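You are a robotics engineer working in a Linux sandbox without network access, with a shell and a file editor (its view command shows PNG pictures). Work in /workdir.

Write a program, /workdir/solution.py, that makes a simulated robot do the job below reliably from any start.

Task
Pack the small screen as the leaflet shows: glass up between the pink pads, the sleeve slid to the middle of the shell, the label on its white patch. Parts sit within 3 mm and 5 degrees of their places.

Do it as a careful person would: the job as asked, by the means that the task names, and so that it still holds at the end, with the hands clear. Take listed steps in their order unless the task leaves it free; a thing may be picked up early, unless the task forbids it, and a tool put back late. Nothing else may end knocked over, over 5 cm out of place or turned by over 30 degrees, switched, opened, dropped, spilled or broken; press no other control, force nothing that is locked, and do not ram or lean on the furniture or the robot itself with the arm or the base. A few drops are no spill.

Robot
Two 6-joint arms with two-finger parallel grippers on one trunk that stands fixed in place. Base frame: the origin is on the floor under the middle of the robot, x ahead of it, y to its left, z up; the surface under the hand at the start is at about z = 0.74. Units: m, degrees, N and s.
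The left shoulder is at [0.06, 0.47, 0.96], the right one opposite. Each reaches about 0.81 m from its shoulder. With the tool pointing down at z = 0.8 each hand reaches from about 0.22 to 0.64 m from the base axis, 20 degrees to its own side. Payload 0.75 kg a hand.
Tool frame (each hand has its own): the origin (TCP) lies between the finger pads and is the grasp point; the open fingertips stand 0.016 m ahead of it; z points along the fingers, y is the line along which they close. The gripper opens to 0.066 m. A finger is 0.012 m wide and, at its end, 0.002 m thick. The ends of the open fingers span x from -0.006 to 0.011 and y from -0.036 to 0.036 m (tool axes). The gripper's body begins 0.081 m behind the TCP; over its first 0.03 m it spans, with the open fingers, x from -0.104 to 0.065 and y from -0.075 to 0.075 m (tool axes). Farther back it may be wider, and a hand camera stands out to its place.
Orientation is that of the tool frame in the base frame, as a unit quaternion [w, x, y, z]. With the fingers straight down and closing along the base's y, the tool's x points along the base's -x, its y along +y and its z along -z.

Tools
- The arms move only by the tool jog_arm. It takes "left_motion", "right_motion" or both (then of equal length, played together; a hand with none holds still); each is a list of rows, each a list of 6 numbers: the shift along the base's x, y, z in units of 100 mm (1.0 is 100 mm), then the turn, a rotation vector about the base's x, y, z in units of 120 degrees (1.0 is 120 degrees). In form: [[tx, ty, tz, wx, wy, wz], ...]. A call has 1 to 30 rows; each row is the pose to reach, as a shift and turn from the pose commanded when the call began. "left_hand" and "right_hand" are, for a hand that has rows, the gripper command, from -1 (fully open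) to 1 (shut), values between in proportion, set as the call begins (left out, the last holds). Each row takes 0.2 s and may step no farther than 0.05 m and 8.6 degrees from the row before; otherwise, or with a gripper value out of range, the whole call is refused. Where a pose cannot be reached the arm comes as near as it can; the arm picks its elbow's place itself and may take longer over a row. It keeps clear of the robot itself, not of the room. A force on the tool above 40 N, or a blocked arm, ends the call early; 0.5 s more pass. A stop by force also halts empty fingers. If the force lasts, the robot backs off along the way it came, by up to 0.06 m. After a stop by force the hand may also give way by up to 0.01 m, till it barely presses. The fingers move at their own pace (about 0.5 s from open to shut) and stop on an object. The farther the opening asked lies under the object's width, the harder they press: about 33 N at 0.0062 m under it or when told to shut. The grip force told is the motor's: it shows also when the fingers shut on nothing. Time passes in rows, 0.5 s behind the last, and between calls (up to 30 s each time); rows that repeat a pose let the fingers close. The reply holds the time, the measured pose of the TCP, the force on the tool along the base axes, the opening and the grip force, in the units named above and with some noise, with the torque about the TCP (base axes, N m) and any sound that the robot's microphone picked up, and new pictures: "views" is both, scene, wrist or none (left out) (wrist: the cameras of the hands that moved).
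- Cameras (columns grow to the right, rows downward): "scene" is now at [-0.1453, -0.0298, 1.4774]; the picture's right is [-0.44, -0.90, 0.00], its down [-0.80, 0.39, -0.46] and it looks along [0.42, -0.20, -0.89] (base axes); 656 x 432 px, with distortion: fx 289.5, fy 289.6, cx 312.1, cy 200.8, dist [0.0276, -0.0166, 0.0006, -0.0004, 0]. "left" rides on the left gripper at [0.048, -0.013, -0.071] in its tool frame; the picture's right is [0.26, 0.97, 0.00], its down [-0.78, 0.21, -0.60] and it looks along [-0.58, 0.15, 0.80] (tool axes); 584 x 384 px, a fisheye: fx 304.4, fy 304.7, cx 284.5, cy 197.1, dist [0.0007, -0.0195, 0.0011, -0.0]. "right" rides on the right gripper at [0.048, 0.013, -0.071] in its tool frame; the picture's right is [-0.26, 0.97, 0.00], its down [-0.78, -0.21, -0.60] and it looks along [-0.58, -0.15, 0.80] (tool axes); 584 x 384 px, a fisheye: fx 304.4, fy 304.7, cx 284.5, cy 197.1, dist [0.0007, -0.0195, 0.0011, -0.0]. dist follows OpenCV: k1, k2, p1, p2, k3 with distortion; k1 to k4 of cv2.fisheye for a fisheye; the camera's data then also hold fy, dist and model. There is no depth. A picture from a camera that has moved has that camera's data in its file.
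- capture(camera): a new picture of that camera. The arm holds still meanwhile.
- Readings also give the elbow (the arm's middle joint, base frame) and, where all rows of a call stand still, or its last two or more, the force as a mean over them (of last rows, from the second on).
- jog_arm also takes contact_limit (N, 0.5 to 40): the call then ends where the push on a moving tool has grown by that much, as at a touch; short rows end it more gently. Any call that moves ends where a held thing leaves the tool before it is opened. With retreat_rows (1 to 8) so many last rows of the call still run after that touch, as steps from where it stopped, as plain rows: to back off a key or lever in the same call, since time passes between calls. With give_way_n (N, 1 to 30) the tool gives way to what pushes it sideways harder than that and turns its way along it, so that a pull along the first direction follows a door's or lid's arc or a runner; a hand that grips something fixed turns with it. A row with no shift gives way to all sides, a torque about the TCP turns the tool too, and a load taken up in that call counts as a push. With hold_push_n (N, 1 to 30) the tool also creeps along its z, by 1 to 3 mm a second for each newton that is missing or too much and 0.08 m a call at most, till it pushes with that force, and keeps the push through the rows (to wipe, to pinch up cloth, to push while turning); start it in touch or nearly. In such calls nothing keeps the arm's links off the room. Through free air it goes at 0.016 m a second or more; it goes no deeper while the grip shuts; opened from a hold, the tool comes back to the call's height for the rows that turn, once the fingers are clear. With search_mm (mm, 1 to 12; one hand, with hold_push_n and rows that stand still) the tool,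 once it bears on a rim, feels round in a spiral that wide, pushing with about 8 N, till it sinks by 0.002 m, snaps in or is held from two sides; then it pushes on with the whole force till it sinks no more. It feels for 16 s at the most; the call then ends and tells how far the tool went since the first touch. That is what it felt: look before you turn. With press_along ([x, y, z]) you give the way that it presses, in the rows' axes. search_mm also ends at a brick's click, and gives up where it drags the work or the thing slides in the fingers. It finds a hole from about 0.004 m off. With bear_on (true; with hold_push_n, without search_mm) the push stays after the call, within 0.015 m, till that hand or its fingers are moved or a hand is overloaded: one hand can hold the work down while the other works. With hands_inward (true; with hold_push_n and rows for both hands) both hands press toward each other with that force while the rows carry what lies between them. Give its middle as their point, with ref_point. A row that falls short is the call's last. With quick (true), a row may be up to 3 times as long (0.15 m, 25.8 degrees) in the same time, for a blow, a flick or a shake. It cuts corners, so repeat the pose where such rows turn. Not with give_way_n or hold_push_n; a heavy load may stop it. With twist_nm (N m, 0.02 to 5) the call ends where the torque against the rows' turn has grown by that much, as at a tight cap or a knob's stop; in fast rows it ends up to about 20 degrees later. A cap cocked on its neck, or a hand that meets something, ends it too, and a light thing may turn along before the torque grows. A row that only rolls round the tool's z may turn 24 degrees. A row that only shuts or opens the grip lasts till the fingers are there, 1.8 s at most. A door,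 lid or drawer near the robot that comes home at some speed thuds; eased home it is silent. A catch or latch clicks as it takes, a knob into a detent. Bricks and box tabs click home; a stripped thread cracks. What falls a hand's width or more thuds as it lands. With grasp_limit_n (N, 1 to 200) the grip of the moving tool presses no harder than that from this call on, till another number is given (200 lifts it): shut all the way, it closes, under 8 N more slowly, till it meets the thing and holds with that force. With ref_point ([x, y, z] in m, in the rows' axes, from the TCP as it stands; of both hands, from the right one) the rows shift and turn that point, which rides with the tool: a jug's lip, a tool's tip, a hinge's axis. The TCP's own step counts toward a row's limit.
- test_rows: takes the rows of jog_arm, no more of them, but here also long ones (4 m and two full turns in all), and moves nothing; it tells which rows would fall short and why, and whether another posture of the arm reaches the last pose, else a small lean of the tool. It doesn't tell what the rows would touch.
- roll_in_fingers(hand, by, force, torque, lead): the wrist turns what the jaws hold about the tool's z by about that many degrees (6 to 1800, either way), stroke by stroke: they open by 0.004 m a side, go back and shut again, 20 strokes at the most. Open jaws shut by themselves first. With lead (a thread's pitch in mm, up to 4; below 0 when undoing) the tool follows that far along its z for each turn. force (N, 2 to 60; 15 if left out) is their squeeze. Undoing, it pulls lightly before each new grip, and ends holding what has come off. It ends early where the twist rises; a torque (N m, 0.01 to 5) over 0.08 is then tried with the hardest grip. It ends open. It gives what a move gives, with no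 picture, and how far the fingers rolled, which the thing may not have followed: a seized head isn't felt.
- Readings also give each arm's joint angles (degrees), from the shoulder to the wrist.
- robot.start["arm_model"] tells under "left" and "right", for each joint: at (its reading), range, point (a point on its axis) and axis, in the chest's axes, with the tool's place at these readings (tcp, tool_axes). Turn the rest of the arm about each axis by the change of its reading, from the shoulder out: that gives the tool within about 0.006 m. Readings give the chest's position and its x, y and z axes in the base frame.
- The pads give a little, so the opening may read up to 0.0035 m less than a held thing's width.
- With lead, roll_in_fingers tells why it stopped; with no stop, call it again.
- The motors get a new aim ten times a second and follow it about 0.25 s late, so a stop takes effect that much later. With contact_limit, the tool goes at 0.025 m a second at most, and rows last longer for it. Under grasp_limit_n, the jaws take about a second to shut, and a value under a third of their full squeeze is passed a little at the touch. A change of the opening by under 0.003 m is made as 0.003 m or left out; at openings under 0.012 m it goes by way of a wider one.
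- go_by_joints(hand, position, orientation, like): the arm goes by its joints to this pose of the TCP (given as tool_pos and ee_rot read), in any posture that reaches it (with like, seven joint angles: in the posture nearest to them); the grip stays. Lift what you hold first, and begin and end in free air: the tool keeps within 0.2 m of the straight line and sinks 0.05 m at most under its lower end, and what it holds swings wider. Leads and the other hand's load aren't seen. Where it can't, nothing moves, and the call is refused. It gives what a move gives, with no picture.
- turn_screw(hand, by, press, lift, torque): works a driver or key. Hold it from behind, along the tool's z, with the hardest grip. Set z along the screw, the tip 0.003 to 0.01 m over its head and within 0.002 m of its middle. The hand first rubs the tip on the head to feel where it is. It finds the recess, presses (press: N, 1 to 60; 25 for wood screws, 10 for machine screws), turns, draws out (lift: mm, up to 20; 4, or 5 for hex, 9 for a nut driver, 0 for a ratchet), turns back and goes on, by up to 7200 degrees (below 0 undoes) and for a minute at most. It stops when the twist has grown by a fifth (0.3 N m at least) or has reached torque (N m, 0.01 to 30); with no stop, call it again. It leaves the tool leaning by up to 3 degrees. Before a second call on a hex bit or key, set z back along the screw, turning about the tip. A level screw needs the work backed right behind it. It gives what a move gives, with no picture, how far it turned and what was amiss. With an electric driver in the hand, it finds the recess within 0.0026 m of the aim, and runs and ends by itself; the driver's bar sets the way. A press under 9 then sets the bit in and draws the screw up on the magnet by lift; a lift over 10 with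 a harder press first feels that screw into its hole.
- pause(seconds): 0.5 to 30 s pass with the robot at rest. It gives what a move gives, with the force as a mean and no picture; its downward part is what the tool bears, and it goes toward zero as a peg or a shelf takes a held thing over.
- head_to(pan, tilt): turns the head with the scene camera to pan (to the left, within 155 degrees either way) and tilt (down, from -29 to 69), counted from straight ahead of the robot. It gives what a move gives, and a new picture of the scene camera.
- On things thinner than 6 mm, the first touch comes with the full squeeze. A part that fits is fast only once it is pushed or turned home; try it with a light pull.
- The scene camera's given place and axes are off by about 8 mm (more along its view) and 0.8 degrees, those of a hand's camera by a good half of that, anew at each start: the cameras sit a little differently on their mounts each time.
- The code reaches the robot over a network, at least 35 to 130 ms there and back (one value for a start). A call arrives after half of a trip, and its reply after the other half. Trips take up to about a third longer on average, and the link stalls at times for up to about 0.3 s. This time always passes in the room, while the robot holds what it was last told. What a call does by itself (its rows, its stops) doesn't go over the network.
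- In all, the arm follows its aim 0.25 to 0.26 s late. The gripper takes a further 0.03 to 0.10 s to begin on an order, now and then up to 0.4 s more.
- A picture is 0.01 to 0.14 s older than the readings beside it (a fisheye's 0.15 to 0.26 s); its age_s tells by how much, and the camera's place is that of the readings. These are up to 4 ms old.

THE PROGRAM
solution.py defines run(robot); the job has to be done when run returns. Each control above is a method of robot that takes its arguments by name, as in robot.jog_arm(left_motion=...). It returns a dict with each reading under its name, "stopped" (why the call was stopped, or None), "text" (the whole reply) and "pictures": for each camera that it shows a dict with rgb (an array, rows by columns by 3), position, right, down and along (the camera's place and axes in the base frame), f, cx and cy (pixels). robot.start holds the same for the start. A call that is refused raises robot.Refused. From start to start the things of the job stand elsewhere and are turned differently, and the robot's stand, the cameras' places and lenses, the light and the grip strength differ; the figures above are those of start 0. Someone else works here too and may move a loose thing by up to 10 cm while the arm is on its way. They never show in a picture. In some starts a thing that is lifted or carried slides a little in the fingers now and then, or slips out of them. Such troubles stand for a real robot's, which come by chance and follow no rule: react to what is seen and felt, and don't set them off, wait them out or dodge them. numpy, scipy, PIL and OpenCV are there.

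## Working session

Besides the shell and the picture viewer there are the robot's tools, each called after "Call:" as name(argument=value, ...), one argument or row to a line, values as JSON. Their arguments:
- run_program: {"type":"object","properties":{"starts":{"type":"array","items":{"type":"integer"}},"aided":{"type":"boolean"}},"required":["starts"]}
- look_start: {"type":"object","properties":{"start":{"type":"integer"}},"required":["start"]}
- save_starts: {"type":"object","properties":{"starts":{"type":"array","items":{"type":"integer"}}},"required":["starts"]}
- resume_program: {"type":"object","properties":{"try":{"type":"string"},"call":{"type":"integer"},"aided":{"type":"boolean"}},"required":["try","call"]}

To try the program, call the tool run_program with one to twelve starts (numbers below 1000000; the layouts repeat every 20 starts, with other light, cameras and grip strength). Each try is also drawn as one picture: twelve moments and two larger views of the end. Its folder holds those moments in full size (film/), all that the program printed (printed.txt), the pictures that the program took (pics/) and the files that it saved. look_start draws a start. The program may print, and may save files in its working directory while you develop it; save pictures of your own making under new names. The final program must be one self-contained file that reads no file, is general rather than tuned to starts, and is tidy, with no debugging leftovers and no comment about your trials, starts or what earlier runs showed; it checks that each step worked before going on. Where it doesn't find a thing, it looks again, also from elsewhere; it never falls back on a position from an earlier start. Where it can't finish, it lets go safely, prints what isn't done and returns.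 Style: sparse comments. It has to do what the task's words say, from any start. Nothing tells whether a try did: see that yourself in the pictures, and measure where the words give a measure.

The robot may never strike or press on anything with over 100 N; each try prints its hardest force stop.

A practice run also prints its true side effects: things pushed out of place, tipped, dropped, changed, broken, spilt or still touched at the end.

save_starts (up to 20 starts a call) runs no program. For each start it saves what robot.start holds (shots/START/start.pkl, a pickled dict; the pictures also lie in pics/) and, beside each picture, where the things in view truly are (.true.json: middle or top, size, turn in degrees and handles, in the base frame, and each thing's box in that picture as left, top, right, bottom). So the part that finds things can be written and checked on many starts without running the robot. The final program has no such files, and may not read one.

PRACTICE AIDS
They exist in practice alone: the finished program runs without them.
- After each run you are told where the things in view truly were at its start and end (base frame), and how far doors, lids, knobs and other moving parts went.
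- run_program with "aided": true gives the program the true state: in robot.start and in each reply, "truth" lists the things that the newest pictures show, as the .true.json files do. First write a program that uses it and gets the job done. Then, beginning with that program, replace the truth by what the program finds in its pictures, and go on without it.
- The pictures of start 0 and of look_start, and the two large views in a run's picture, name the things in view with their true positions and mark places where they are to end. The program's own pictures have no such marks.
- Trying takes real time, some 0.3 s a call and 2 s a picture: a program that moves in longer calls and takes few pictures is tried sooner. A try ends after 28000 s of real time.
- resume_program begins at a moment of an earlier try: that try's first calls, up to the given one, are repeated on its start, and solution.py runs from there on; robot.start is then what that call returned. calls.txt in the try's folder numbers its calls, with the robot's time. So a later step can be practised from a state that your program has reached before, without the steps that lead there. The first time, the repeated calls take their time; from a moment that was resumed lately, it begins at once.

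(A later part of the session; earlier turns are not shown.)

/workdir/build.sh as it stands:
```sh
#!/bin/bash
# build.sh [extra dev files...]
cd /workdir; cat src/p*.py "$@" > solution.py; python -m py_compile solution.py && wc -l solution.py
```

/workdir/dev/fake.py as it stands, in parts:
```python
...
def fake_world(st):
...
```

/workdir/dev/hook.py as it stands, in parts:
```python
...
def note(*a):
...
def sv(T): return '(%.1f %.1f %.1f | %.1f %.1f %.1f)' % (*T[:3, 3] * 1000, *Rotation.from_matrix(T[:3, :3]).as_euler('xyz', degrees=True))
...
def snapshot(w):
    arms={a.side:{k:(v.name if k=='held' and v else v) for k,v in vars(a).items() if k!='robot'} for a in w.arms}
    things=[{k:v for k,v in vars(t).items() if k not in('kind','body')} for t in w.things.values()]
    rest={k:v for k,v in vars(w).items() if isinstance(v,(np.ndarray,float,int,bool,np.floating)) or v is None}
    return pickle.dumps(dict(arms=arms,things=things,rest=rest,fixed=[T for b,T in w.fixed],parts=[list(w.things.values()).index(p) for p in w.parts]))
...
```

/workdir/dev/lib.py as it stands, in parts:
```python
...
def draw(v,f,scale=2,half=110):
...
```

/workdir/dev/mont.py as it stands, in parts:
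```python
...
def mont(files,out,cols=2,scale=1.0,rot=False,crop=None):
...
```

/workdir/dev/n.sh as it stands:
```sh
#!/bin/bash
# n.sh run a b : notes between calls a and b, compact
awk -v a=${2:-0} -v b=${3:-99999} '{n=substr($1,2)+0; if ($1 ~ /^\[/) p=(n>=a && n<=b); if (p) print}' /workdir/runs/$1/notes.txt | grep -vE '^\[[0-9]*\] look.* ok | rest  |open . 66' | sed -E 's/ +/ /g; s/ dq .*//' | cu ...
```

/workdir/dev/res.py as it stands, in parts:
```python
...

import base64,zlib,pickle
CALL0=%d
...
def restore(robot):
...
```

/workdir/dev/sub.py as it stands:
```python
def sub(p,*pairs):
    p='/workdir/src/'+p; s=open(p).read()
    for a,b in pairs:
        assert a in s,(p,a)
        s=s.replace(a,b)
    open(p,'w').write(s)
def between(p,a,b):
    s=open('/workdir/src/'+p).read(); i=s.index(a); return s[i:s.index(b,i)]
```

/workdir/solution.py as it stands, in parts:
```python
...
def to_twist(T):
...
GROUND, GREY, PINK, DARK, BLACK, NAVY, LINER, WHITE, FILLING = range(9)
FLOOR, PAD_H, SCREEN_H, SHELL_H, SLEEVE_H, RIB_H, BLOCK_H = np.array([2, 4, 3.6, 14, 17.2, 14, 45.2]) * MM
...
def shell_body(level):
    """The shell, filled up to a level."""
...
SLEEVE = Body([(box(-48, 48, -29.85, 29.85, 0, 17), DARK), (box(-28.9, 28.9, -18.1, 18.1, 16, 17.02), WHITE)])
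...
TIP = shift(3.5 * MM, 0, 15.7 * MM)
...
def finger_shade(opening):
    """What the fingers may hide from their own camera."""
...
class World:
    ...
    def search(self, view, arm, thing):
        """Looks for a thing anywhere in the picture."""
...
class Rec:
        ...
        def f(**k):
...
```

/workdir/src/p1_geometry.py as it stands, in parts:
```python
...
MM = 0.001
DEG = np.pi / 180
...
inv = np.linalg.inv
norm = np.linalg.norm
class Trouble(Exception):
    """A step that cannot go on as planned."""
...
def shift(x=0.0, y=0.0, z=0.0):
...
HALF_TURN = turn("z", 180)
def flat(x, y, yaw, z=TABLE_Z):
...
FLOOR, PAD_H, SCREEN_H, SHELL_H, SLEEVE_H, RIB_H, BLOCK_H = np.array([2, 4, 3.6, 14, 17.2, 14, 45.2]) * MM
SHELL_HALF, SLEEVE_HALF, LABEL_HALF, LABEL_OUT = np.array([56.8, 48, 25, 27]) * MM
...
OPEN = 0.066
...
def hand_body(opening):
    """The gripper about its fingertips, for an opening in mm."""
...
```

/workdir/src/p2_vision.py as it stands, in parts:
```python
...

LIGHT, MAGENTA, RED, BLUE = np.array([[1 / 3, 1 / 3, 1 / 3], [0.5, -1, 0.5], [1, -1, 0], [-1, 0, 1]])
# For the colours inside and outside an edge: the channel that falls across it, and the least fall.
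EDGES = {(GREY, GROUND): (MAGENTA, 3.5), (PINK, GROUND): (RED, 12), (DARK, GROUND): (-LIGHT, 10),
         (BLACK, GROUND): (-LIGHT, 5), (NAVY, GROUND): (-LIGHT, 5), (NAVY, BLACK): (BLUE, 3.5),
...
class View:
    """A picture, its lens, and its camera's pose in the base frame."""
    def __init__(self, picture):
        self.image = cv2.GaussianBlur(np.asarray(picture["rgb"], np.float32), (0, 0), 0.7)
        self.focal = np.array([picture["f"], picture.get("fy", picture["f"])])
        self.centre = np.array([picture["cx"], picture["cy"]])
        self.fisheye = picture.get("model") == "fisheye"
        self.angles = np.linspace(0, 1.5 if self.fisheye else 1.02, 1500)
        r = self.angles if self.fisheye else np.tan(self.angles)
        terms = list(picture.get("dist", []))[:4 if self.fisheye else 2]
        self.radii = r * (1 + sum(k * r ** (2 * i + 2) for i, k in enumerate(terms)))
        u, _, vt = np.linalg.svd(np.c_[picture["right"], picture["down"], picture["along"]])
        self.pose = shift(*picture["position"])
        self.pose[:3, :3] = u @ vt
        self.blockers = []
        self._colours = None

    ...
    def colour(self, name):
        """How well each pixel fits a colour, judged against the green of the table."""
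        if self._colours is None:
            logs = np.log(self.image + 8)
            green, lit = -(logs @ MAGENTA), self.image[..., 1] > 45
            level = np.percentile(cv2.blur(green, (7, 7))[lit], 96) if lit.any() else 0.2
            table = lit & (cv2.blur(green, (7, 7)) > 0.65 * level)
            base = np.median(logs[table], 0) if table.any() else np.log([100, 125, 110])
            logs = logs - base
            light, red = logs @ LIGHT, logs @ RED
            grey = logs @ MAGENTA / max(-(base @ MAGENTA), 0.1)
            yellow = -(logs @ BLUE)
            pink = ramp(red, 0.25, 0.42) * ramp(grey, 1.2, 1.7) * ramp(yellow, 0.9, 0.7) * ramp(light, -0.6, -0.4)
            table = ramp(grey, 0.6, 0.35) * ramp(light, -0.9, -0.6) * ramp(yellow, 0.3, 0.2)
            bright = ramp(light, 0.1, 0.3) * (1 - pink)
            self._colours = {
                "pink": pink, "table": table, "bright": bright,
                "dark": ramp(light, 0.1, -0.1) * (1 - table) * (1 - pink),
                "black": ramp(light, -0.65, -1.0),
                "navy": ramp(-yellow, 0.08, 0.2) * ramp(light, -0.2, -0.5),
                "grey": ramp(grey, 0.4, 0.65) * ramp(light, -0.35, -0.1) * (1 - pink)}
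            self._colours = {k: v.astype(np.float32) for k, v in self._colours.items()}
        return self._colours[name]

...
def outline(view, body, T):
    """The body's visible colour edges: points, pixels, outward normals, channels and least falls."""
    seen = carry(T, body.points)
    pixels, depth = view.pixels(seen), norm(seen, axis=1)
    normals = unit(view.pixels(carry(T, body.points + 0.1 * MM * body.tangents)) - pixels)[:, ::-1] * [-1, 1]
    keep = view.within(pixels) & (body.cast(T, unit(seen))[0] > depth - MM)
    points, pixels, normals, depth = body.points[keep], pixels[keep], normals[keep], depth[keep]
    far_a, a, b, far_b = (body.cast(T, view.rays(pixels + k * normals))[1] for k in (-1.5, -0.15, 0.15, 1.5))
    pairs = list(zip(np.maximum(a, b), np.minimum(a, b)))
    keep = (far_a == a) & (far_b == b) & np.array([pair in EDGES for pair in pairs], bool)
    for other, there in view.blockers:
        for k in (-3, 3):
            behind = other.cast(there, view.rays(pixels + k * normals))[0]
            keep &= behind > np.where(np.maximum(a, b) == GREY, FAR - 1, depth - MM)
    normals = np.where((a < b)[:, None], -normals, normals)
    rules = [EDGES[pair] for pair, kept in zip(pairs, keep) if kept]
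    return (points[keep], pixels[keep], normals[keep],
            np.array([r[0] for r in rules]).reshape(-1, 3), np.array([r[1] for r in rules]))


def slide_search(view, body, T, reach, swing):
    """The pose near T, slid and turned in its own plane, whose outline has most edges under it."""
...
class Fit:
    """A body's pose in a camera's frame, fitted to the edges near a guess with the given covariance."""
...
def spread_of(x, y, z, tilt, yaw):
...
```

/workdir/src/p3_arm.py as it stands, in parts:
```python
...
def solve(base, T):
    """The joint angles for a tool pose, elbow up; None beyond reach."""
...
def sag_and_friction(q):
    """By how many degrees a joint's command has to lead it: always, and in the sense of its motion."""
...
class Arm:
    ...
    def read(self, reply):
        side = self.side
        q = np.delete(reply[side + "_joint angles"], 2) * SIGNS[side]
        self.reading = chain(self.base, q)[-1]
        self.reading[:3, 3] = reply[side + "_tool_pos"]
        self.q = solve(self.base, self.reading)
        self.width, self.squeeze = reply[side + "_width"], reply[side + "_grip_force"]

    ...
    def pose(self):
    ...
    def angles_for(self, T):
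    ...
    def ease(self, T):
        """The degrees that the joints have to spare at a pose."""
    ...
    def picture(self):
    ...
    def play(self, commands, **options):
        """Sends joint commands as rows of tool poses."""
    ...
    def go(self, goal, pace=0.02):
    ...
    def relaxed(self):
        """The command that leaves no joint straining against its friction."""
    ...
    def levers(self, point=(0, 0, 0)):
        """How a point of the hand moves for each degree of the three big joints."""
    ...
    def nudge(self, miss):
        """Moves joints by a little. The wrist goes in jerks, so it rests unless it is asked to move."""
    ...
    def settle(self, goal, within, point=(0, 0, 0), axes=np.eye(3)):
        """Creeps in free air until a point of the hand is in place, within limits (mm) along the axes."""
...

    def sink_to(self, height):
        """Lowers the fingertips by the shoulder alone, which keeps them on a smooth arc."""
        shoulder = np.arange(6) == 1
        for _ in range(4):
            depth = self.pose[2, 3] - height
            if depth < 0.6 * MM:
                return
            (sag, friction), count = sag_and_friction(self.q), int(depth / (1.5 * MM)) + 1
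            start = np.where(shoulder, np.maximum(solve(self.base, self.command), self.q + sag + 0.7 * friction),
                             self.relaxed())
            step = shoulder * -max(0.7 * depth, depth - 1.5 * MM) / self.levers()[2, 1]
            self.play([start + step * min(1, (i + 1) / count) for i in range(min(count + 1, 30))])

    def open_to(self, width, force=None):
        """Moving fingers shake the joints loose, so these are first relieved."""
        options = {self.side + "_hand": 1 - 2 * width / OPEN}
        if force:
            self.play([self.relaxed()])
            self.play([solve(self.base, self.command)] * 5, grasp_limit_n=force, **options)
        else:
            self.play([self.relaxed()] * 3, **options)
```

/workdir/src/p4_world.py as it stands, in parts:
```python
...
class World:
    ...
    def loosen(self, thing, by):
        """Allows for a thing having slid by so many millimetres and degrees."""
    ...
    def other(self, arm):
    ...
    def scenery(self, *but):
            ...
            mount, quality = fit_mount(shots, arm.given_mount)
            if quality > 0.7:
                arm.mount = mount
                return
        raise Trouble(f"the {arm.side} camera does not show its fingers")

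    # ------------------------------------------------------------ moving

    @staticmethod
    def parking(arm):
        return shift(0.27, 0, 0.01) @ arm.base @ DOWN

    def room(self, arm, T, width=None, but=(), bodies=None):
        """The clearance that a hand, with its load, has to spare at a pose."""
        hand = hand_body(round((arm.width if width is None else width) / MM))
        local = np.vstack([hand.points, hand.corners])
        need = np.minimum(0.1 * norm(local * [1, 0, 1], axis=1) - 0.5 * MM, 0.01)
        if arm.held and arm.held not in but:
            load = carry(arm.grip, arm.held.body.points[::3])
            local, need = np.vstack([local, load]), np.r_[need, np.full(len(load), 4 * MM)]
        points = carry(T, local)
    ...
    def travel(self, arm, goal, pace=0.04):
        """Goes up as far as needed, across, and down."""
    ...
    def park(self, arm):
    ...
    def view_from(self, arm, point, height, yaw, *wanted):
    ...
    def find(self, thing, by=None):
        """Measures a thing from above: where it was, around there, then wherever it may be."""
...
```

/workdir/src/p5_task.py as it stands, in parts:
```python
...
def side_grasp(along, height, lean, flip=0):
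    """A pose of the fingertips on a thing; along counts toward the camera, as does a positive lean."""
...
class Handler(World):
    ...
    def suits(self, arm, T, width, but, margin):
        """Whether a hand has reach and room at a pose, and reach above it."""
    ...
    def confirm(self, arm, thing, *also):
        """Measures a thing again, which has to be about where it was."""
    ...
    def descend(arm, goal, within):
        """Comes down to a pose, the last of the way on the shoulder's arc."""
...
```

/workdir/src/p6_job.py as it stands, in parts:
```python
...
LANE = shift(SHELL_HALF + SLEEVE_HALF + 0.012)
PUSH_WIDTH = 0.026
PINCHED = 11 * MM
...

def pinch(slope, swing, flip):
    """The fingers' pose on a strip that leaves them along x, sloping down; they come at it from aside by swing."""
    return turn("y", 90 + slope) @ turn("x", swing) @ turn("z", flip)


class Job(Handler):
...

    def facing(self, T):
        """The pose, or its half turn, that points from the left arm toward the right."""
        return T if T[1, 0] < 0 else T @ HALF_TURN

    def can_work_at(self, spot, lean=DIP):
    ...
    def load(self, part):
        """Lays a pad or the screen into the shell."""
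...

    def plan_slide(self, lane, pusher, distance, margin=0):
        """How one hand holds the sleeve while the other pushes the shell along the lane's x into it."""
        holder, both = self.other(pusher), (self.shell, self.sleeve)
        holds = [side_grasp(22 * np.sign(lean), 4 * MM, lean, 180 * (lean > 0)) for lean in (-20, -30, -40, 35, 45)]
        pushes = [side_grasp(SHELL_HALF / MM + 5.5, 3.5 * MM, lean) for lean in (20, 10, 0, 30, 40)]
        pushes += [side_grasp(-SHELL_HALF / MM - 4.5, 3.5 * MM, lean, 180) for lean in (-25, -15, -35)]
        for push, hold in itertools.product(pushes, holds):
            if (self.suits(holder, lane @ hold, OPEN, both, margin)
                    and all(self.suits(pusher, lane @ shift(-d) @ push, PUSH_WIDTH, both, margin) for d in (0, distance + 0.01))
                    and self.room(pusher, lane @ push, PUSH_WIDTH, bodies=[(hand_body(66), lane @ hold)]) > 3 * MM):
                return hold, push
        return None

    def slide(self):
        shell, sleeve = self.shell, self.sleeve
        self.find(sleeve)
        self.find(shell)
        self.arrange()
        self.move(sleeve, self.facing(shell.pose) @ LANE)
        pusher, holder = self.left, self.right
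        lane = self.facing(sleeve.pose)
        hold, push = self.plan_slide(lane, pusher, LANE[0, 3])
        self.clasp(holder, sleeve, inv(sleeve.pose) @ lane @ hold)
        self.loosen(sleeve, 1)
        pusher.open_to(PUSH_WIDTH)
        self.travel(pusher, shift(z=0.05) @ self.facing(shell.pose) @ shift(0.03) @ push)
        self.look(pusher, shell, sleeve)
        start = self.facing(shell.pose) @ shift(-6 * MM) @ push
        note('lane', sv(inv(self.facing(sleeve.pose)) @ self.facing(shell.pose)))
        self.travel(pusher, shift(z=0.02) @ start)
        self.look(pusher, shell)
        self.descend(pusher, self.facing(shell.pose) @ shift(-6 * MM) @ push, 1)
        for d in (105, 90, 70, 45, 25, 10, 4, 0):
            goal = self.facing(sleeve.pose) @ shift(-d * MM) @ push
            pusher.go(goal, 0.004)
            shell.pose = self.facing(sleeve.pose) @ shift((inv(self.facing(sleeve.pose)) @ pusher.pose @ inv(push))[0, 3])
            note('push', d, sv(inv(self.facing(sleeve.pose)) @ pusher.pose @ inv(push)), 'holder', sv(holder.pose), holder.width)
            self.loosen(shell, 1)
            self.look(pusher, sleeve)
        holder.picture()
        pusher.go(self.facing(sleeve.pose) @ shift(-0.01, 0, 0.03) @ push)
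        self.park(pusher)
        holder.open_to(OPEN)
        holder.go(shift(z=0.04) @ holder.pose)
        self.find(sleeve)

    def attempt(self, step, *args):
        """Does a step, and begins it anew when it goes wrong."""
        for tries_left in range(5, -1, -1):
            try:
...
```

```bash
cd /workdir; cat > /tmp/e3.py <<'E'
exec(open('/workdir/dev/sub.py').read())
sub('p3_arm.py',
(between('p3_arm.py','    def open_to','            self.play([self.relaxed()] * 3, **options)')+'            self.play([self.relaxed()] * 3, **options)',
'''    def open_to(self, width, force=200):
        """Moving fingers shake the joints loose, so these are relieved meanwhile."""
        self.play([self.relaxed()] * (3 if force > 20 else 1), grasp_limit_n=force,
                  **{self.side + "_hand": 1 - 2 * width / OPEN})
        if force <= 20:
            self.read(self.robot.pause(seconds=2))'''))
sub('p6_job.py',
('PUSH_WIDTH = 0.026','PUSH_WIDTH, STOP_WIDTH = 0.026, 0.0568'),
('def pinch(','''def butt(half, height, lean, flip):
    """The fingertips against an end of that height at -half along x, the hand leaning away from it."""
    flare = 15 if flip else 21
    behind = half / MM + 5.5 + (height / MM - 3.5) * max(0, np.tan((flare - lean) * DEG))
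    return side_grasp(-behind, 3.5 * MM, -lean, 180) if flip else side_grasp(behind, 3.5 * MM, lean)


def pinch('''),
(between('p6_job.py','    def plan_slide','    def attempt'),
'''    def plan_slide(self, lane, pusher, distance, margin=0):
        """How one hand backs the sleeve's walls while the other pushes the shell along the lane's x into it."""
        backer, both = self.other(pusher), (self.shell, self.sleeve)
        ways = [(20, 0), (20, 180), (30, 180), (10, 0), (30, 0), (10, 180), (0, 0), (40, 0), (40, 180)]
        stops = [HALF_TURN @ butt(SLEEVE_HALF, SLEEVE_H, *way) for way in ways]
        stops = [stop for stop in stops if self.suits(backer, lane @ stop, STOP_WIDTH, both, margin)]
        for push in (butt(SHELL_HALF, 11.7 * MM, *way) for way in ways):
            if all(self.suits(pusher, lane @ shift(-d) @ push, PUSH_WIDTH, both, margin) for d in (0, distance + 0.01)):
                for stop in stops:
                    if self.room(pusher, lane @ push, PUSH_WIDTH, bodies=[(hand_body(57), lane @ stop)]) > 8 * MM:
                        return stop, push
        return None

    def get_behind(self, arm, thing, facing, pose, width):
        """Brings the fingertips down a little short of a pose on a thing that faces the given way."""
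        def goal():
            return self.facing(thing.pose, facing) @ pose

        away = shift(*0.005 * np.sign((inv(self.facing(thing.pose, facing)) @ goal())[0, 3]) * facing)
        arm.open_to(OPEN)
        self.travel(arm, shift(z=0.04) @ away @ goal())
        self.confirm(arm, thing)
        arm.open_to(width)
        self.descend(arm, away @ goal(), 0.7)

    def push_home(self, pusher, facing):
        shell, sleeve, backer = self.shell, self.sleeve, self.other(pusher)
        lane = self.facing(sleeve.pose, facing)
        facing = lane[:3, 0]
        plan = self.plan_slide(lane, pusher, norm((shell.pose - lane)[:2, 3]))
        if plan is None:
            raise Trouble("the hands have no room to slide the sleeve")
        stop, push = plan
        note('lane', sv(inv(lane) @ self.facing(shell.pose, facing)), sv(stop), sv(push))
        self.park(pusher)
        self.get_behind(backer, sleeve, facing, stop, STOP_WIDTH)
        lane = self.facing(sleeve.pose, facing)
        backer.go(lane @ stop, 0.003)
        backer.settle(lane @ stop, (1, 0.5, 1.5), axes=lane[:3, :3])
        backer.picture()
        self.get_behind(pusher, shell, facing, push, PUSH_WIDTH)

        def backed():
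            return lane @ shift((inv(lane) @ backer.pose @ inv(stop))[0, 3])

        def to_go():
            return -(inv(backed()) @ pusher.pose @ inv(push))[0, 3]

        for d in (100, 85, 65, 45, 25, 12):
            if to_go() > (d + 4) * MM:
                pusher.go(backed() @ shift(-d * MM) @ push, 0.004)
                note('push', d, sv(inv(lane) @ pusher.pose @ inv(push)), 'backer', sv(inv(lane) @ backer.pose @ inv(stop)))
                backer.picture()
        for _ in range(12):
            if to_go() < 0.8 * MM:
                break
            pusher.nudge(pusher.angles_for(backed() @ shift(-max(to_go() - 4 * MM, 0)) @ push) - pusher.q)
            backer.read(pusher.reply)
            note('nudge', sv(inv(lane) @ pusher.pose @ inv(push)), 'backer', sv(inv(lane) @ backer.pose @ inv(stop)))
        backer.picture()
        pusher.picture()
        sleeve.pose = backed() @ inv(lane) @ sleeve.pose
        shell.pose = backed() @ shift(-to_go(), 0, 0.6 * MM)
        for arm, sign, thing in ((pusher, -1, shell), (backer, 1, sleeve)):
            self.loosen(thing, 2)
            arm.go(shift(*0.012 * sign * facing) @ shift(z=0.002) @ arm.pose, 0.005)
            arm.go(shift(z=0.03) @ arm.pose, 0.01)
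            arm.open_to(OPEN)

'''),
('''    def facing(self, T):
        """The pose, or its half turn, that points from the left arm toward the right."""
        return T if T[1, 0] < 0 else T @ HALF_TURN
''','''    @staticmethod
    def facing(T, way=(0.3, -1, 0)):
        """The pose, or its half turn, that points that way: from the left arm toward the right, unless told."""
        return T if T[:3, 0] @ way > 0 else T @ HALF_TURN
'''))
sub('p3_arm.py',('''        side = self.side
        q = np.delete''','''        side, self.reply = self.side, reply
        q = np.delete'''))
sub('p6_job.py',("                note('push', d,","                backer.read(pusher.reply)\n                note('push', d,"))
E
python /tmp/e3.py; sed -i "s/if k!='robot'}/if k not in('robot','reply')}/" dev/hook.py
cat > dev/y1.py <<'E'
def run(robot):
    w=restore(robot)
    w.find(w.shell); w.find(w.sleeve)
    w.push_home(w.left,np.array([0.3,-1,0]))
    for h,y in ((0.09,0),(0.09,60)):
        w.view_from(w.right,w.sleeve.pose[:3,3],h,y,w.sleeve,w.shell)
        note('offset',sv(inv(w.facing(w.sleeve.pose))@w.facing(w.shell.pose)))
E
cd dev; python res.py 027_start4 375 y1.py
```

```text
End('end of log at 376 jog_arm')
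1459 solution.py
```

Call:
resume_program(
  try="027_start4",
  call=375,
)

```text
start 4: the program ran to its end; ended at 540 s after 11 calls; force stops 0; side effects: none; picture: runs/028_start4/film.png
truly, at the start (base frame, m): moulded screen shell middle [0.437, -0.071, 0.747], turned -48.0 degrees; foam pad middle [0.436, 0.07, 0.756], turned 12.0 degrees; small phone screen middle [0.416, 0.162, 0.756], turned 12.0 degrees; foam pad middle [0.395, 0.255, 0.756], turned 12.0 degrees; card sleeve middle [0.284, -0.12, 0.749], turned -118.0 degrees; sleeve label middle [0.31, -0.373, 0.785], turned -10.0 degrees; label block middle [0.337, -0.378, 0.762], turned -100.0 degrees; ribbed pad rest middle [0.416, 0.162, 0.747], turned -78.0 degrees; sleeve leaflet middle [0.672, -0.158, 0.873], turned -77.0 degrees
truly, at the end (base frame, m): moulded screen shell middle [0.296, 0.045, 0.747], turned 109.0 degrees; foam pad middle [0.296, 0.045, 0.744], turned -71.0 degrees; small phone screen middle [0.297, 0.046, 0.748], turned -71.0 degrees; foam pad middle [0.297, 0.045, 0.751], turned -71.0 degrees; card sleeve middle [0.332, -0.062, 0.749], turned 109.0 degrees; sleeve label middle [0.31, -0.373, 0.785], turned -10.0 degrees; ribbed pad rest middle [0.416, 0.162, 0.747], turned -78.0 degrees; label block middle [0.337, -0.378, 0.762], turned -100.0 degrees; sleeve leaflet middle [0.672, -0.158, 0.873], turned -77.0 degrees
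Traceback (most recent call last):
  File "solution.py", line 1437, in run
    try: _run(REC)
         ~~~~^^^^^
  File "solution.py", line 1370, in run
    w.push_home(w.left,np.array([0.3,-1,0]))
    ~~~~~~~~~~~^^^^^^^^^^^^^^^^^^^^^^^^^^^^^
  File "solution.py", line 1304, in push_home
    raise Trouble("the hands have no room to slide the sleeve")
<run_path>.Trouble: the hands have no room to slide the sleeve
```

```bash
cd /workdir/dev; cat > /tmp/t.py <<'E'
from fake import *
import fake
fake.World=Job
w=fake_world(4); w.shell.pose=flat(.296,.045,-71); w.sleeve.pose=lane=flat(.332,-.062,-71)
both=(w.shell,w.sleeve)
for way in [(20, 0), (20, 180), (30, 180), (10, 0), (30, 0), (10, 180), (0, 0), (40, 0), (40, 180)]:
    stop=HALF_TURN@butt(SLEEVE_HALF,SLEEVE_H,*way); push=butt(SHELL_HALF,11.7*MM,*way)
    print(way,'stop',w.right.angles_for(lane@stop),'%.0f'%(w.room(w.right,lane@stop,STOP_WIDTH,bodies=w.scenery(*both))*1000),'push',[('%.0f'%w.left.ease(lane@shift(-d)@push),'%.0f'%(1000*w.room(w.left,lane@shift(-d)@push,PUSH_WIDTH,bodies=w.scenery(*both)))) for d in (0,.123)], '%.0f'%(1000*w.room(w.left,lane@butt(SHELL_HALF,.0117,20,0),PUSH_WIDTH,bodies=[(hand_body(57),lane@stop)])))
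E
python /tmp/t.py 2>&1 || (cp /tmp/t.py t9.py; python t9.py)
```

```text
Traceback (most recent call last):
  File "/tmp/t.py", line 1, in <module>
    from fake import *
ModuleNotFoundError: No module named 'fake'
(20, 0) stop [ 42.92  35.73 101.58  30.29  38.3  -89.35] 4 push [('17', '4'), ('2', '4')] -18
(20, 180) stop [ 42.14  35.74 102.23  30.72  38.    89.36] 4 push [('7', '4'), ('1', '4')] 4
(30, 180) stop [ 37.82  36.54 105.18  49.11  38.76  69.48] 4 push [('0', '4'), ('-3', '-2')] 4
(10, 0) stop [ 46.96  36.55  97.58  13.27  41.92 -71.63] 4 push [('22', '4'), ('16', '4')] -27
(30, 0) stop [  38.62   36.26  104.72   48.63   38.87 -109.11] 4 push [('1', '4'), ('-3', '0')] -4
(10, 180) stop [ 46.33  36.37  98.27  13.46  41.53 107.54] 4 push [('1', '4'), ('7', '4')] 4
(0, 0) stop [ 50.8   38.7   92.66   0.    48.64 -58.2 ] 5 push [('16', '5'), ('30', '5')] -15
(40, 0) stop [  34.47   38.27  106.66   64.17   43.49 -126.43] 4 push [('-3', '4'), ('-21', '-5')] 4
(40, 180) stop [ 33.73  38.82 106.88  64.48  43.54  52.31] 4 push [('-2', '4'), ('-22', '-6')] 4
```

```bash
cd /workdir; sed -i 's/lane @ stop)\]) > 8 \* MM:/lane @ stop)]) > 2 * MM:/' src/p6_job.py; ls runs/028_start4; cd dev; python - <<'E'
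import pickle
print(sorted(pickle.load(open('/workdir/runs/028_start4/snaps.pkl','rb'))))
E
cp ../runs/028_start4/solution.py /tmp/s28.py; python - <<'E'
s=open('/tmp/s28.py').read()
i=s.index('import base64,zlib,pickle'); j=s.index('def run(robot):',i)
open('/workdir/dev/h27.py','w').write('\n\n'+s[i:j])
E
cd ..; ./build.sh dev/h27.py dev/y1.py dev/hook.py
```

```text
calls.txt
film
film.png
fits.pkl
log.pkl
notes.txt
pics
printed.txt
snaps.pkl
solution.py
[379, 381, 386]
1459 solution.py
```

Call:
resume_program(
  try="027_start4",
  call=375,
)

```text
start 4: the program ran to its end; ended at 581 s after 45 calls; force stops 0; side effects: none; picture: runs/029_start4/film.png
truly, at the start (base frame, m): moulded screen shell middle [0.437, -0.071, 0.747], turned -48.0 degrees; foam pad middle [0.436, 0.07, 0.756], turned 12.0 degrees; small phone screen middle [0.416, 0.162, 0.756], turned 12.0 degrees; foam pad middle [0.395, 0.255, 0.756], turned 12.0 degrees; card sleeve middle [0.284, -0.12, 0.749], turned -118.0 degrees; sleeve label middle [0.31, -0.373, 0.785], turned -10.0 degrees; label block middle [0.337, -0.378, 0.762], turned -100.0 degrees; ribbed pad rest middle [0.416, 0.162, 0.747], turned -78.0 degrees; sleeve leaflet middle [0.672, -0.158, 0.873], turned -77.0 degrees
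truly, at the end (base frame, m): moulded screen shell middle [0.296, 0.045, 0.747], turned 109.0 degrees; foam pad middle [0.296, 0.045, 0.744], turned -71.0 degrees; foam pad middle [0.297, 0.045, 0.751], turned -71.0 degrees; card sleeve middle [0.33, -0.062, 0.749], turned 106.0 degrees; sleeve label middle [0.31, -0.373, 0.785], turned -10.0 degrees; ribbed pad rest middle [0.416, 0.162, 0.747], turned -78.0 degrees; label block middle [0.337, -0.378, 0.762], turned -100.0 degrees; sleeve leaflet middle [0.672, -0.158, 0.873], turned -77.0 degrees
Traceback (most recent call last):
  File "solution.py", line 1437, in run
    try: _run(REC)
         ~~~~^^^^^
  File "solution.py", line 1370, in run
    w.push_home(w.left,np.array([0.3,-1,0]))
    ~~~~~~~~~~~^^^^^^^^^^^^^^^^^^^^^^^^^^^^^
  File "solution.py", line 1313, in push_home
    self.get_behind(pusher, shell, facing, push, PUSH_WIDTH)
    ~~~~~~~~~~~~~~~^^^^^^^^^^^^^^^^^^^^^^^^^^^^^^^^^^^^^^^^^
  File "solution.py", line 1294, in get_behind
    self.confirm(arm, thing)
    ~~~~~~~~~~~~^^^^^^^^^^^^
  File "solution.py", line 1042, in confirm
    raise Trouble(f"the {thing.name} is not where it was")
<run_path>.Trouble: the shell is not where it was
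```

```bash
cd /workdir; dev/n.sh 029_start4 370 420 | grep -v "File\|\^"; cd dev; python show.py 029_start4 376-420 s=0.9 c=2
```

```text
[380] l sleeve q 0.91 n 55 d 256 chi 0.8 inn (1.3 0.4 -1.4 | 0.3 -0.3 -0.3) (330.4 -66.0 740.0 | 0.0 0.0 -72.3)
[380] look left ['shell'] MISSING q 0.61 n 92 (256.2 41.6 850.5 | 180.0 -0.1 -179.9)
[382] l sleeve q 0.90 n 168 d 289 chi 1.2 inn (-0.8 0.4 -0.5 | 0.2 -0.2 -0.2) (330.3 -65.9 740.0 | 0.0 0.0 -72.3)
[382] l shell q 0.67 n 101 d 316 chi 820.2 inn (-1.0 7.1 -17.5 | -20.4 1.6 0.3) REJECTED
[382] l shell q 0.67 n 101 d 316 chi 773.1 inn (0.4 6.2 -17.6 | -20.4 1.6 0.5) (297.9 41.3 739.9 | -0.1 -0.0 -71.2)
[386] r sleeve q 0.93 n 172 d 217 chi 1.1 inn (-0.6 -0.4 0.3 | 0.3 0.1 0.1) (330.1 -65.0 740.0 | 0.0 0.0 -72.4)
[386] lane (-111.1 1.4 -0.2 | -0.1 -0.0 1.2) (53.5 -0.0 4.9 | 180.0 -20.0 180.0) (-62.4 0.0 4.9 | 180.0 20.0 180.0)
[389] r sleeve q 0.87 n 89 d 153 chi 1.3 inn (0.2 0.7 -0.0 | -0.4 -0.1 0.1) (330.3 -65.1 740.0 | 0.0 0.0 -72.3)
[390] open r 56.8 -> 57.0 f 0.1 moved [ 0.51 0.46 -0.71]
[403] settle r 12 off (0.1 -0.2 1.2 | -0.6 1.0 0.3)
[405] sink r 2 off 0.3 moved (2.2 2.2 2.6 | -0.8 0.9 -0.0)
[416] settle r 10 off (0.1 -0.3 1.6 | -0.3 0.4 -0.4)
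[420] l shell q 0.78 n 74 d 217 chi 656.3 inn (28.9 -0.1 -14.2 | -0.5 -2.0 -1.2) REJECTED
[420] l shell q 0.78 n 74 d 217 chi 334.4 inn (25.9 1.4 -14.3 | -0.6 -2.0 -0.4) (298.8 26.1 739.8 | -0.0 -0.0 -72.4)
[420] Traceback (most recent call last):
 try: _run(REC)
 w.push_home(w.left,np.array([0.3,-1,0]))
 self.get_behind(pusher, shell, facing, push, PUSH_WIDTH)
 self.confirm(arm, thing)
 raise Trouble(f"the {thing.name} is not where it was")
<run_path>.Trouble: the shell is not where it was

[380, 382, 386, 389, 417, 420]
```

View /workdir/v/a.png

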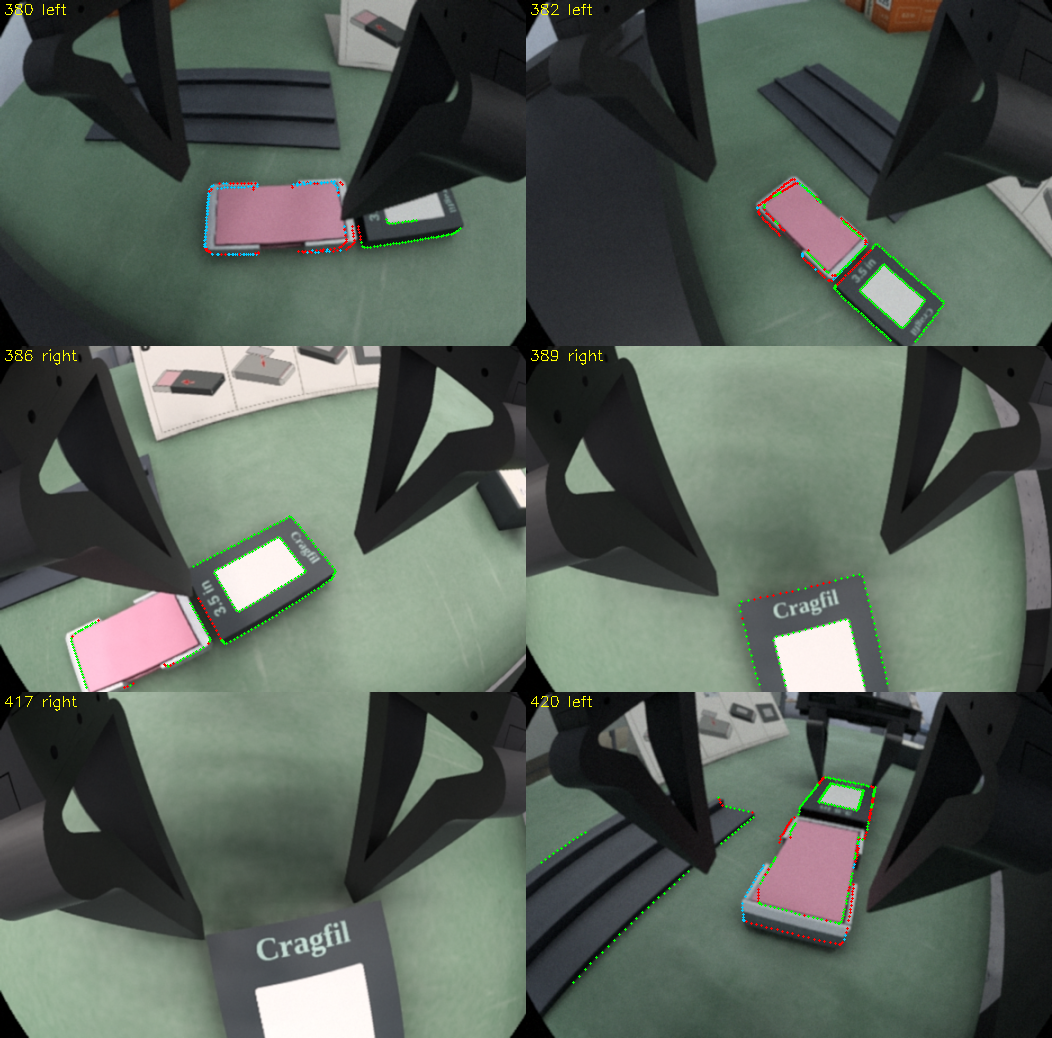

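```bash
cd /workdir; cat > /tmp/e4.py <<'E'
exec(open('/workdir/dev/sub.py').read())
sub('p2_vision.py',
('''LIGHT, MAGENTA, RED, BLUE = np.array([[1 / 3, 1 / 3, 1 / 3], [0.5, -1, 0.5], [1, -1, 0], [-1, 0, 1]])
''','''# A view's fourth channel tells how green a pixel is, and is blind to the step from pink to grey.
LIGHT, MAGENTA, RED, BLUE, GREEN = np.array([[1 / 3, 1 / 3, 1 / 3, 0], [0.5, -1, 0.5, 0], [1, -1, 0, 0], [-1, 0, 1, 0],
                                             [0, 0, 0, 1]])
'''),
('(GREY, GROUND): (MAGENTA, 3.5)','(GREY, GROUND): (-GREEN, 3.5)'),
('''        self.image = cv2.GaussianBlur(np.asarray(picture["rgb"], np.float32), (0, 0), 0.7)
''','''        rgb = cv2.GaussianBlur(np.asarray(picture["rgb"], np.float32), (0, 0), 0.7)
        green = np.maximum(-(rgb @ MAGENTA[:3]), 0) * 150 / (rgb.mean(-1) + 40)
        self.image = np.dstack([rgb, green]).astype(np.float32)
'''),
('np.log([100, 125, 110])','np.log([100, 125, 110, 30])'),
('.reshape(-1, 3), np.array([r[1]','.reshape(-1, 4), np.array([r[1]'))
E
python /tmp/e4.py; cd dev; cat > q1.py <<'E'
# refit every recorded fit of a thing with the present code, from the recorded filter pose
from lib import *
import re
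run=glob.glob('/workdir/runs/'+sys.argv[1])[0]; A=pickle.load(open(run+'/log.pkl','rb'))
m=re.search(r'^CALL0=(\d+)',open(run+'/solution.py').read(),re.M); L=[None]*(int(m[1]) if m else 0)+[l for l in A if l[0] not in('dev','fit')]
ims=[]
for k in [l[1] for l in A if l[0]=='dev' and 'shell' in l[1]['wanted'] and 'shell' in l[1]['poses']]:
    v=View(L[k['n']][2]['pictures'][k['side']]); v.pose=k['cam']; P=k['poses']['shell']
    if len(sys.argv)>2: P=flat(*map(float,sys.argv[2:5]))
    v.blockers=[(finger_shade(round(k['width']/MM)),inv(v.pose)@k['tip']@inv(TIP)),(SLEEVE,inv(v.pose)@k['poses']['sleeve'])]
    lev=FLOOR+[0,PAD_H,PAD_H+SCREEN_H,2*PAD_H+SCREEN_H][3-sum(n in k['poses'] for n in('first pad','screen','second pad'))]
    b=shell_body(lev); g=slide_search(v,b,inv(v.pose)@P,10*MM,6); f=Fit(v,b,g,spread_of(3,3,2,1,2))
    print(k['n'],k['side'],'lev %.0f q %.2f n %d'%(lev*1000,f.quality,f.count),to_twist(inv(P)@v.pose@f.T)/np.r_[[MM]*3,[DEG]*3])
    v.image=v.image[...,:3]; ims.append(draw(v,f,2,90))
mont(ims[-6:],'/workdir/v/a.png',3)
E
python q1.py 027_start2; python q1.py 027_start4; python q1.py 029_start4 0.2951 0.0423 -71
```

```text
20 left lev 2 q 0.88 n 138 [-2.09  0.08  0.41  0.3  -1.91  0.17]
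24 right lev 2 q 0.94 n 138 [-0.02 -0.01  0.05 -0.24  0.05 -0.01]
34 right lev 2 q 0.91 n 140 [-0.02 -0.    0.13 -0.04  0.43 -0.01]
37 right lev 2 q 0.99 n 136 [-0.02  0.01 -0.05  0.06 -0.12  0.06]
39 right lev 2 q 0.97 n 135 [ 0.01 -0.04 -0.13 -0.02 -0.12  0.05]
65 right lev 2 q 0.99 n 136 [ 0.05  0.02 -0.06  0.41  0.18 -0.01]
89 left lev 2 q 0.93 n 128 [-0.08 -0.03  0.02 -0.36  0.28  0.1 ]
111 left lev 2 q 0.90 n 124 [-0.23 -0.09  0.11 -0.4   0.31  0.3 ]
130 left lev 6 q 0.45 n 83 [-0.02 -0.13  0.12 -0.21  0.19 -0.05]
172 left lev 2 q 0.78 n 136 [-0.11 -0.02  0.37  0.13  0.3   0.02]
174 left lev 6 q 0.91 n 94 [-0.05 -0.05  0.17 -0.13 -0.07 -0.05]
194 left lev 10 q 0.45 n 84 [ 0.01  0.16 -0.07 -0.12 -0.1   0.04]
220 left lev 6 q 0.98 n 106 [-0.09 -0.    0.28  0.17  0.26  0.02]
222 left lev 10 q 0.92 n 91 [-0.06  0.    0.05 -0.09 -0.23 -0.1 ]
239 left lev 10 q 0.95 n 96 [-0.05  0.01  0.01  0.1  -0.1  -0.06]
256 left lev 10 q 0.94 n 96 [-0.01 -0.02  0.06  0.05 -0.01 -0.02]
276 left lev 10 q 0.90 n 96 [-0.05  0.03 -0.04  0.12 -0.2  -0.11]
295 left lev 10 q 0.97 n 94 [-0.03 -0.13  0.3  -0.3  -0.04 -0.01]
311 left lev 14 q 0.45 n 82 [ 0.02 -0.01 -0.   -0.04  0.04  0.05]
324 left lev 10 q 0.98 n 104 [0.01 0.03 0.05 0.22 0.23 0.03]
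332 left lev 14 q 0.92 n 92 [-0.02 -0.02  0.12 -0.36  0.08  0.05]
20 left lev 2 q 0.81 n 121 [-0.54  0.08  0.19  0.18 -0.84  0.4 ]
24 right lev 2 q 0.89 n 131 [ 0.    0.05  0.03 -0.06  0.08 -0.03]
35 right lev 2 q 0.87 n 136 [-0.07 -0.11 -0.29  0.38  0.48 -0.19]
39 right lev 2 q 0.98 n 136 [-0.06 -0.    0.16 -0.3   0.03  0.06]
42 right lev 2 q 0.99 n 136 [-0.03 -0.    0.06 -0.15 -0.02  0.03]
71 right lev 2 q 0.96 n 136 [-0.17  0.03  0.43 -0.09  0.4  -0.02]
91 left lev 2 q 0.90 n 120 [-0.07 -0.14  0.37 -0.73 -0.14 -0.03]
111 left lev 2 q 0.92 n 119 [-0.05 -0.24  0.5  -0.81 -0.2  -0.01]
129 left lev 2 q 0.92 n 119 [ 0.02 -0.23  0.47 -0.54  0.01  0.12]
147 left lev 6 q 0.46 n 91 [-0.07 -0.    0.09 -0.21 -0.33 -0.11]
160 left lev 2 q 0.78 n 136 [-0.11  0.    0.3   0.31  0.16  0.02]
162 left lev 6 q 0.88 n 92 [-0.04 -0.25  0.57 -0.61 -0.05  0.02]
181 left lev 10 q 0.46 n 89 [-0.14 -0.39  0.45  0.06  0.13 -0.  ]
216 left lev 6 q 0.98 n 114 [-0.1  -0.03  0.34 -0.01  0.33  0.03]
218 left lev 10 q 0.87 n 89 [ 0.   -0.3   0.56 -0.46 -0.1  -0.11]
236 left lev 10 q 0.87 n 90 [ 0.01 -0.21  0.58 -0.47  0.05  0.05]
255 left lev 10 q 0.92 n 90 [-0.02 -0.29  0.69 -0.53  0.07  0.09]
273 left lev 10 q 0.88 n 90 [-0.02 -0.2   0.52 -0.74 -0.12 -0.07]
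290 left lev 14 q 0.48 n 88 [-0.12 -0.26  0.22  0.23  0.11 -0.05]
313 left lev 10 q 0.98 n 109 [-0.13 -0.03  0.35 -0.03  0.28  0.04]
321 left lev 14 q 0.89 n 88 [ 0.53  0.62  1.93 -0.31  0.2   0.11]
399 left lev 14 q 0.87 n 70 [-1.16 -0.14  0.77  0.57 -0.48 -0.33]
401 left lev 14 q 0.74 n 27 [ 9.32  0.56 -1.07 -0.09  0.38  0.25]
380 left lev 14 q 0.84 n 87 [ 1.38  0.11  1.76 -0.14  0.27 -1.07]
382 left lev 14 q 0.79 n 110 [-0.45  1.14  2.94 -1.67  1.87 -0.43]
420 left lev 14 q 0.83 n 82 [-4.08 -3.22  4.79 -0.08 -0.71 -0.84]
```

View /workdir/v/a.png

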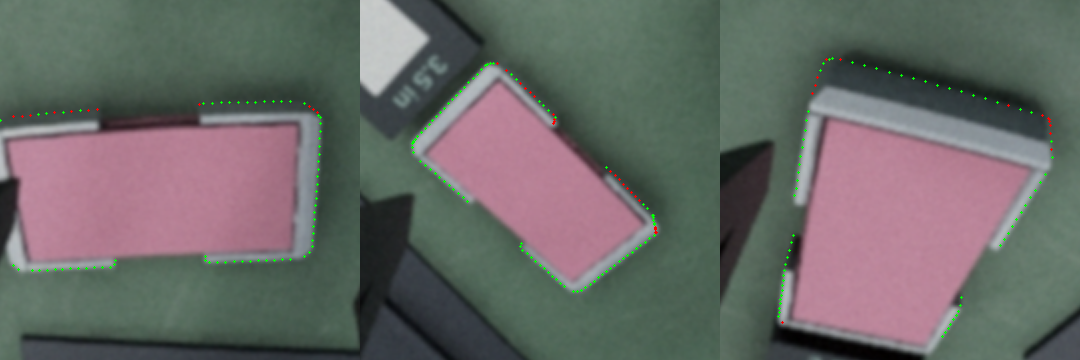

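```bash
cd /workdir; cat > /tmp/e5.py <<'E'
exec(open('/workdir/dev/sub.py').read())
sub('p3_arm.py',
(between('p3_arm.py','    def sink_to','    def open_to'),
'''    def sink(self, depth):
        """Commands the fingertips lower by the shoulder alone, which keeps them on a smooth arc."""
        shoulder, (sag, friction), count = np.arange(6) == 1, sag_and_friction(self.q), int(depth / (1.5 * MM)) + 1
        start = np.where(shoulder, np.maximum(solve(self.base, self.command), self.q + sag + 0.7 * friction),
                         self.relaxed())
        step = shoulder * -depth / self.levers()[2, 1]
        self.play([start + step * min(1, (i + 1) / count) for i in range(min(count + 1, 30))])

    def sink_to(self, height):
        for _ in range(4):
            depth = self.pose[2, 3] - height
            if depth < 0.6 * MM:
                return
            self.sink(max(0.7 * depth, depth - 1.5 * MM))

    def press(self, height, beyond):
        """Comes down on a surface. The soft joints make about a newton of each millimetre beyond it."""
        self.sink(max(self.pose[2, 3] - height, 0) + beyond)

'''))
sub('p6_job.py',
('PUSH_WIDTH, STOP_WIDTH = 0.026, 0.0568','PUSH_WIDTH = 0.026'),
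(between('p6_job.py','def butt(','def pinch('),
'''def leaning_back(behind, height, lean, flip):
    """The fingertips so many mm behind a thing's middle, the hand leaning away from it."""
    return side_grasp(-behind, height, -lean, 180) if flip else side_grasp(behind, height, lean)


def behind_shell(lean, flip):
    """The fingers' edges against the shell's rear end. They flare by 15 degrees toward the camera, else by 21."""
    overhang = max(0, np.tan(((15 if flip else 21) - lean) * DEG))
    return leaning_back(SHELL_HALF / MM + 5.5 + 8 * overhang, 3.5 * MM, lean, flip)


'''),
(between('p6_job.py','    def plan_slide','    def attempt'),
'''    def plan_slide(self, lane, pusher, distance, margin=0):
        """How one hand holds the sleeve down while the other pushes the shell along the lane's x into it."""
        holder, both = self.other(pusher), (self.shell, self.sleeve)
        ways = [(20, 0), (20, 180), (30, 180), (10, 0), (30, 0), (10, 180), (0, 0), (40, 0), (40, 180)]
        holds = [HALF_TURN @ leaning_back(34, SLEEVE_H, *way) for way in ways]
        holds = [hold for hold in holds if self.suits(holder, lane @ hold, PUSH_WIDTH, both, margin)]
        for push in itertools.starmap(behind_shell, ways):
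            if all(self.suits(pusher, lane @ shift(-d) @ push, PUSH_WIDTH, both, margin) for d in (0, distance + 0.01)):
                for hold in holds:
                    if self.room(pusher, lane @ push, PUSH_WIDTH, bodies=[(hand_body(26), lane @ hold)]) > 2 * MM:
                        return hold, push
        return None

    def hover(self, arm, thing, way, pose):
        """Measures a thing that points a given way from above a pose on it; then the fingers close in."""
        arm.open_to(OPEN)
        self.travel(arm, shift(z=0.05) @ self.facing(thing.pose, way) @ pose)
        self.confirm(arm, thing)
        arm.open_to(PUSH_WIDTH)
        return self.facing(thing.pose, way) @ pose

    def push_home(self, pusher, way):
        shell, sleeve, holder = self.shell, self.sleeve, self.other(pusher)
        lane = self.facing(sleeve.pose, way)
        plan = self.plan_slide(lane, pusher, norm((shell.pose - lane)[:2, 3]))
        if plan is None:
            raise Trouble("the hands have no room to slide the sleeve")
        hold, push = plan
        note('lane', sv(inv(lane) @ self.facing(shell.pose, way)), sv(hold), sv(push))
        self.park(pusher)
        goal = self.hover(holder, sleeve, way, hold)
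        holder.go(shift(z=0.004) @ goal, 0.006)
        holder.press(goal[2, 3], 0.005)
        note('press', sv(inv(goal) @ holder.pose), holder.reply[holder.side + '_ft_force'])
        self.loosen(sleeve, 1.5)
        holder.picture()
        start = self.hover(pusher, shell, way, shift(-0.006) @ push)
        self.descend(pusher, start, 1.5)
        lane, held_at = self.facing(sleeve.pose, way), holder.pose
        note('lane', sv(inv(lane) @ self.facing(shell.pose, way)))

        def home():
            holder.read(pusher.reply)
            return lane @ shift((holder.pose - held_at)[:3, 3] @ lane[:3, 0])

        def to_go():
            return -(inv(home()) @ pusher.pose @ inv(push))[0, 3]

        for d in (100, 85, 65, 45, 25, 12):
            if to_go() > (d + 4) * MM:
                pusher.go(home() @ shift(-d * MM) @ push, 0.004)
                note('push', d, sv(inv(lane) @ pusher.pose @ inv(push)), 'holder', sv(inv(lane) @ home()), pusher.reply[pusher.side + '_ft_force'], pusher.reply[holder.side + '_ft_force'])
                holder.picture()
        for _ in range(12):
            if to_go() < 0.8 * MM:
                break
            pusher.nudge(pusher.angles_for(home() @ shift(-max(to_go() - 4 * MM, 0)) @ push) - pusher.q)
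            note('nudge', sv(inv(lane) @ pusher.pose @ inv(push)), 'holder', sv(inv(lane) @ home()))
        holder.picture()
        pusher.picture()
        sleeve.pose, shell.pose = home() @ inv(lane) @ sleeve.pose, home() @ shift(-to_go(), 0, 0.6 * MM)
        pusher.go(shift(*-0.012 * lane[:3, 0]) @ shift(z=0.002) @ pusher.pose, 0.005)
        for arm, thing in ((pusher, shell), (holder, sleeve)):
            self.loosen(thing, 2)
            arm.go(shift(z=0.03) @ arm.pose, 0.008)
            arm.open_to(OPEN)

'''))
E
python /tmp/e5.py;  ./build.sh dev/h27.py dev/y1.py dev/hook.py
```

```text
1470 solution.py
```

Call:
resume_program(
  try="027_start4",
  call=375,
)

```text
start 4: the program ran to its end; ended at 602 s after 54 calls; force stops 0; side effects: none; picture: runs/030_start4/film.png
truly, at the start (base frame, m): moulded screen shell middle [0.437, -0.071, 0.747], turned -48.0 degrees; foam pad middle [0.436, 0.07, 0.756], turned 12.0 degrees; small phone screen middle [0.416, 0.162, 0.756], turned 12.0 degrees; foam pad middle [0.395, 0.255, 0.756], turned 12.0 degrees; card sleeve middle [0.284, -0.12, 0.749], turned -118.0 degrees; sleeve label middle [0.31, -0.373, 0.785], turned -10.0 degrees; label block middle [0.337, -0.378, 0.762], turned -100.0 degrees; ribbed pad rest middle [0.416, 0.162, 0.747], turned -78.0 degrees; sleeve leaflet middle [0.672, -0.158, 0.873], turned -77.0 degrees
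truly, at the end (base frame, m): moulded screen shell middle [0.332, -0.058, 0.748], turned 109.0 degrees; foam pad middle [0.332, -0.058, 0.752], turned -71.0 degrees; card sleeve middle [0.333, -0.059, 0.749], turned 109.0 degrees; sleeve label middle [0.31, -0.373, 0.785], turned -10.0 degrees; ribbed pad rest middle [0.416, 0.162, 0.747], turned -78.0 degrees; label block middle [0.337, -0.378, 0.762], turned -100.0 degrees; sleeve leaflet middle [0.672, -0.158, 0.873], turned -77.0 degrees
```

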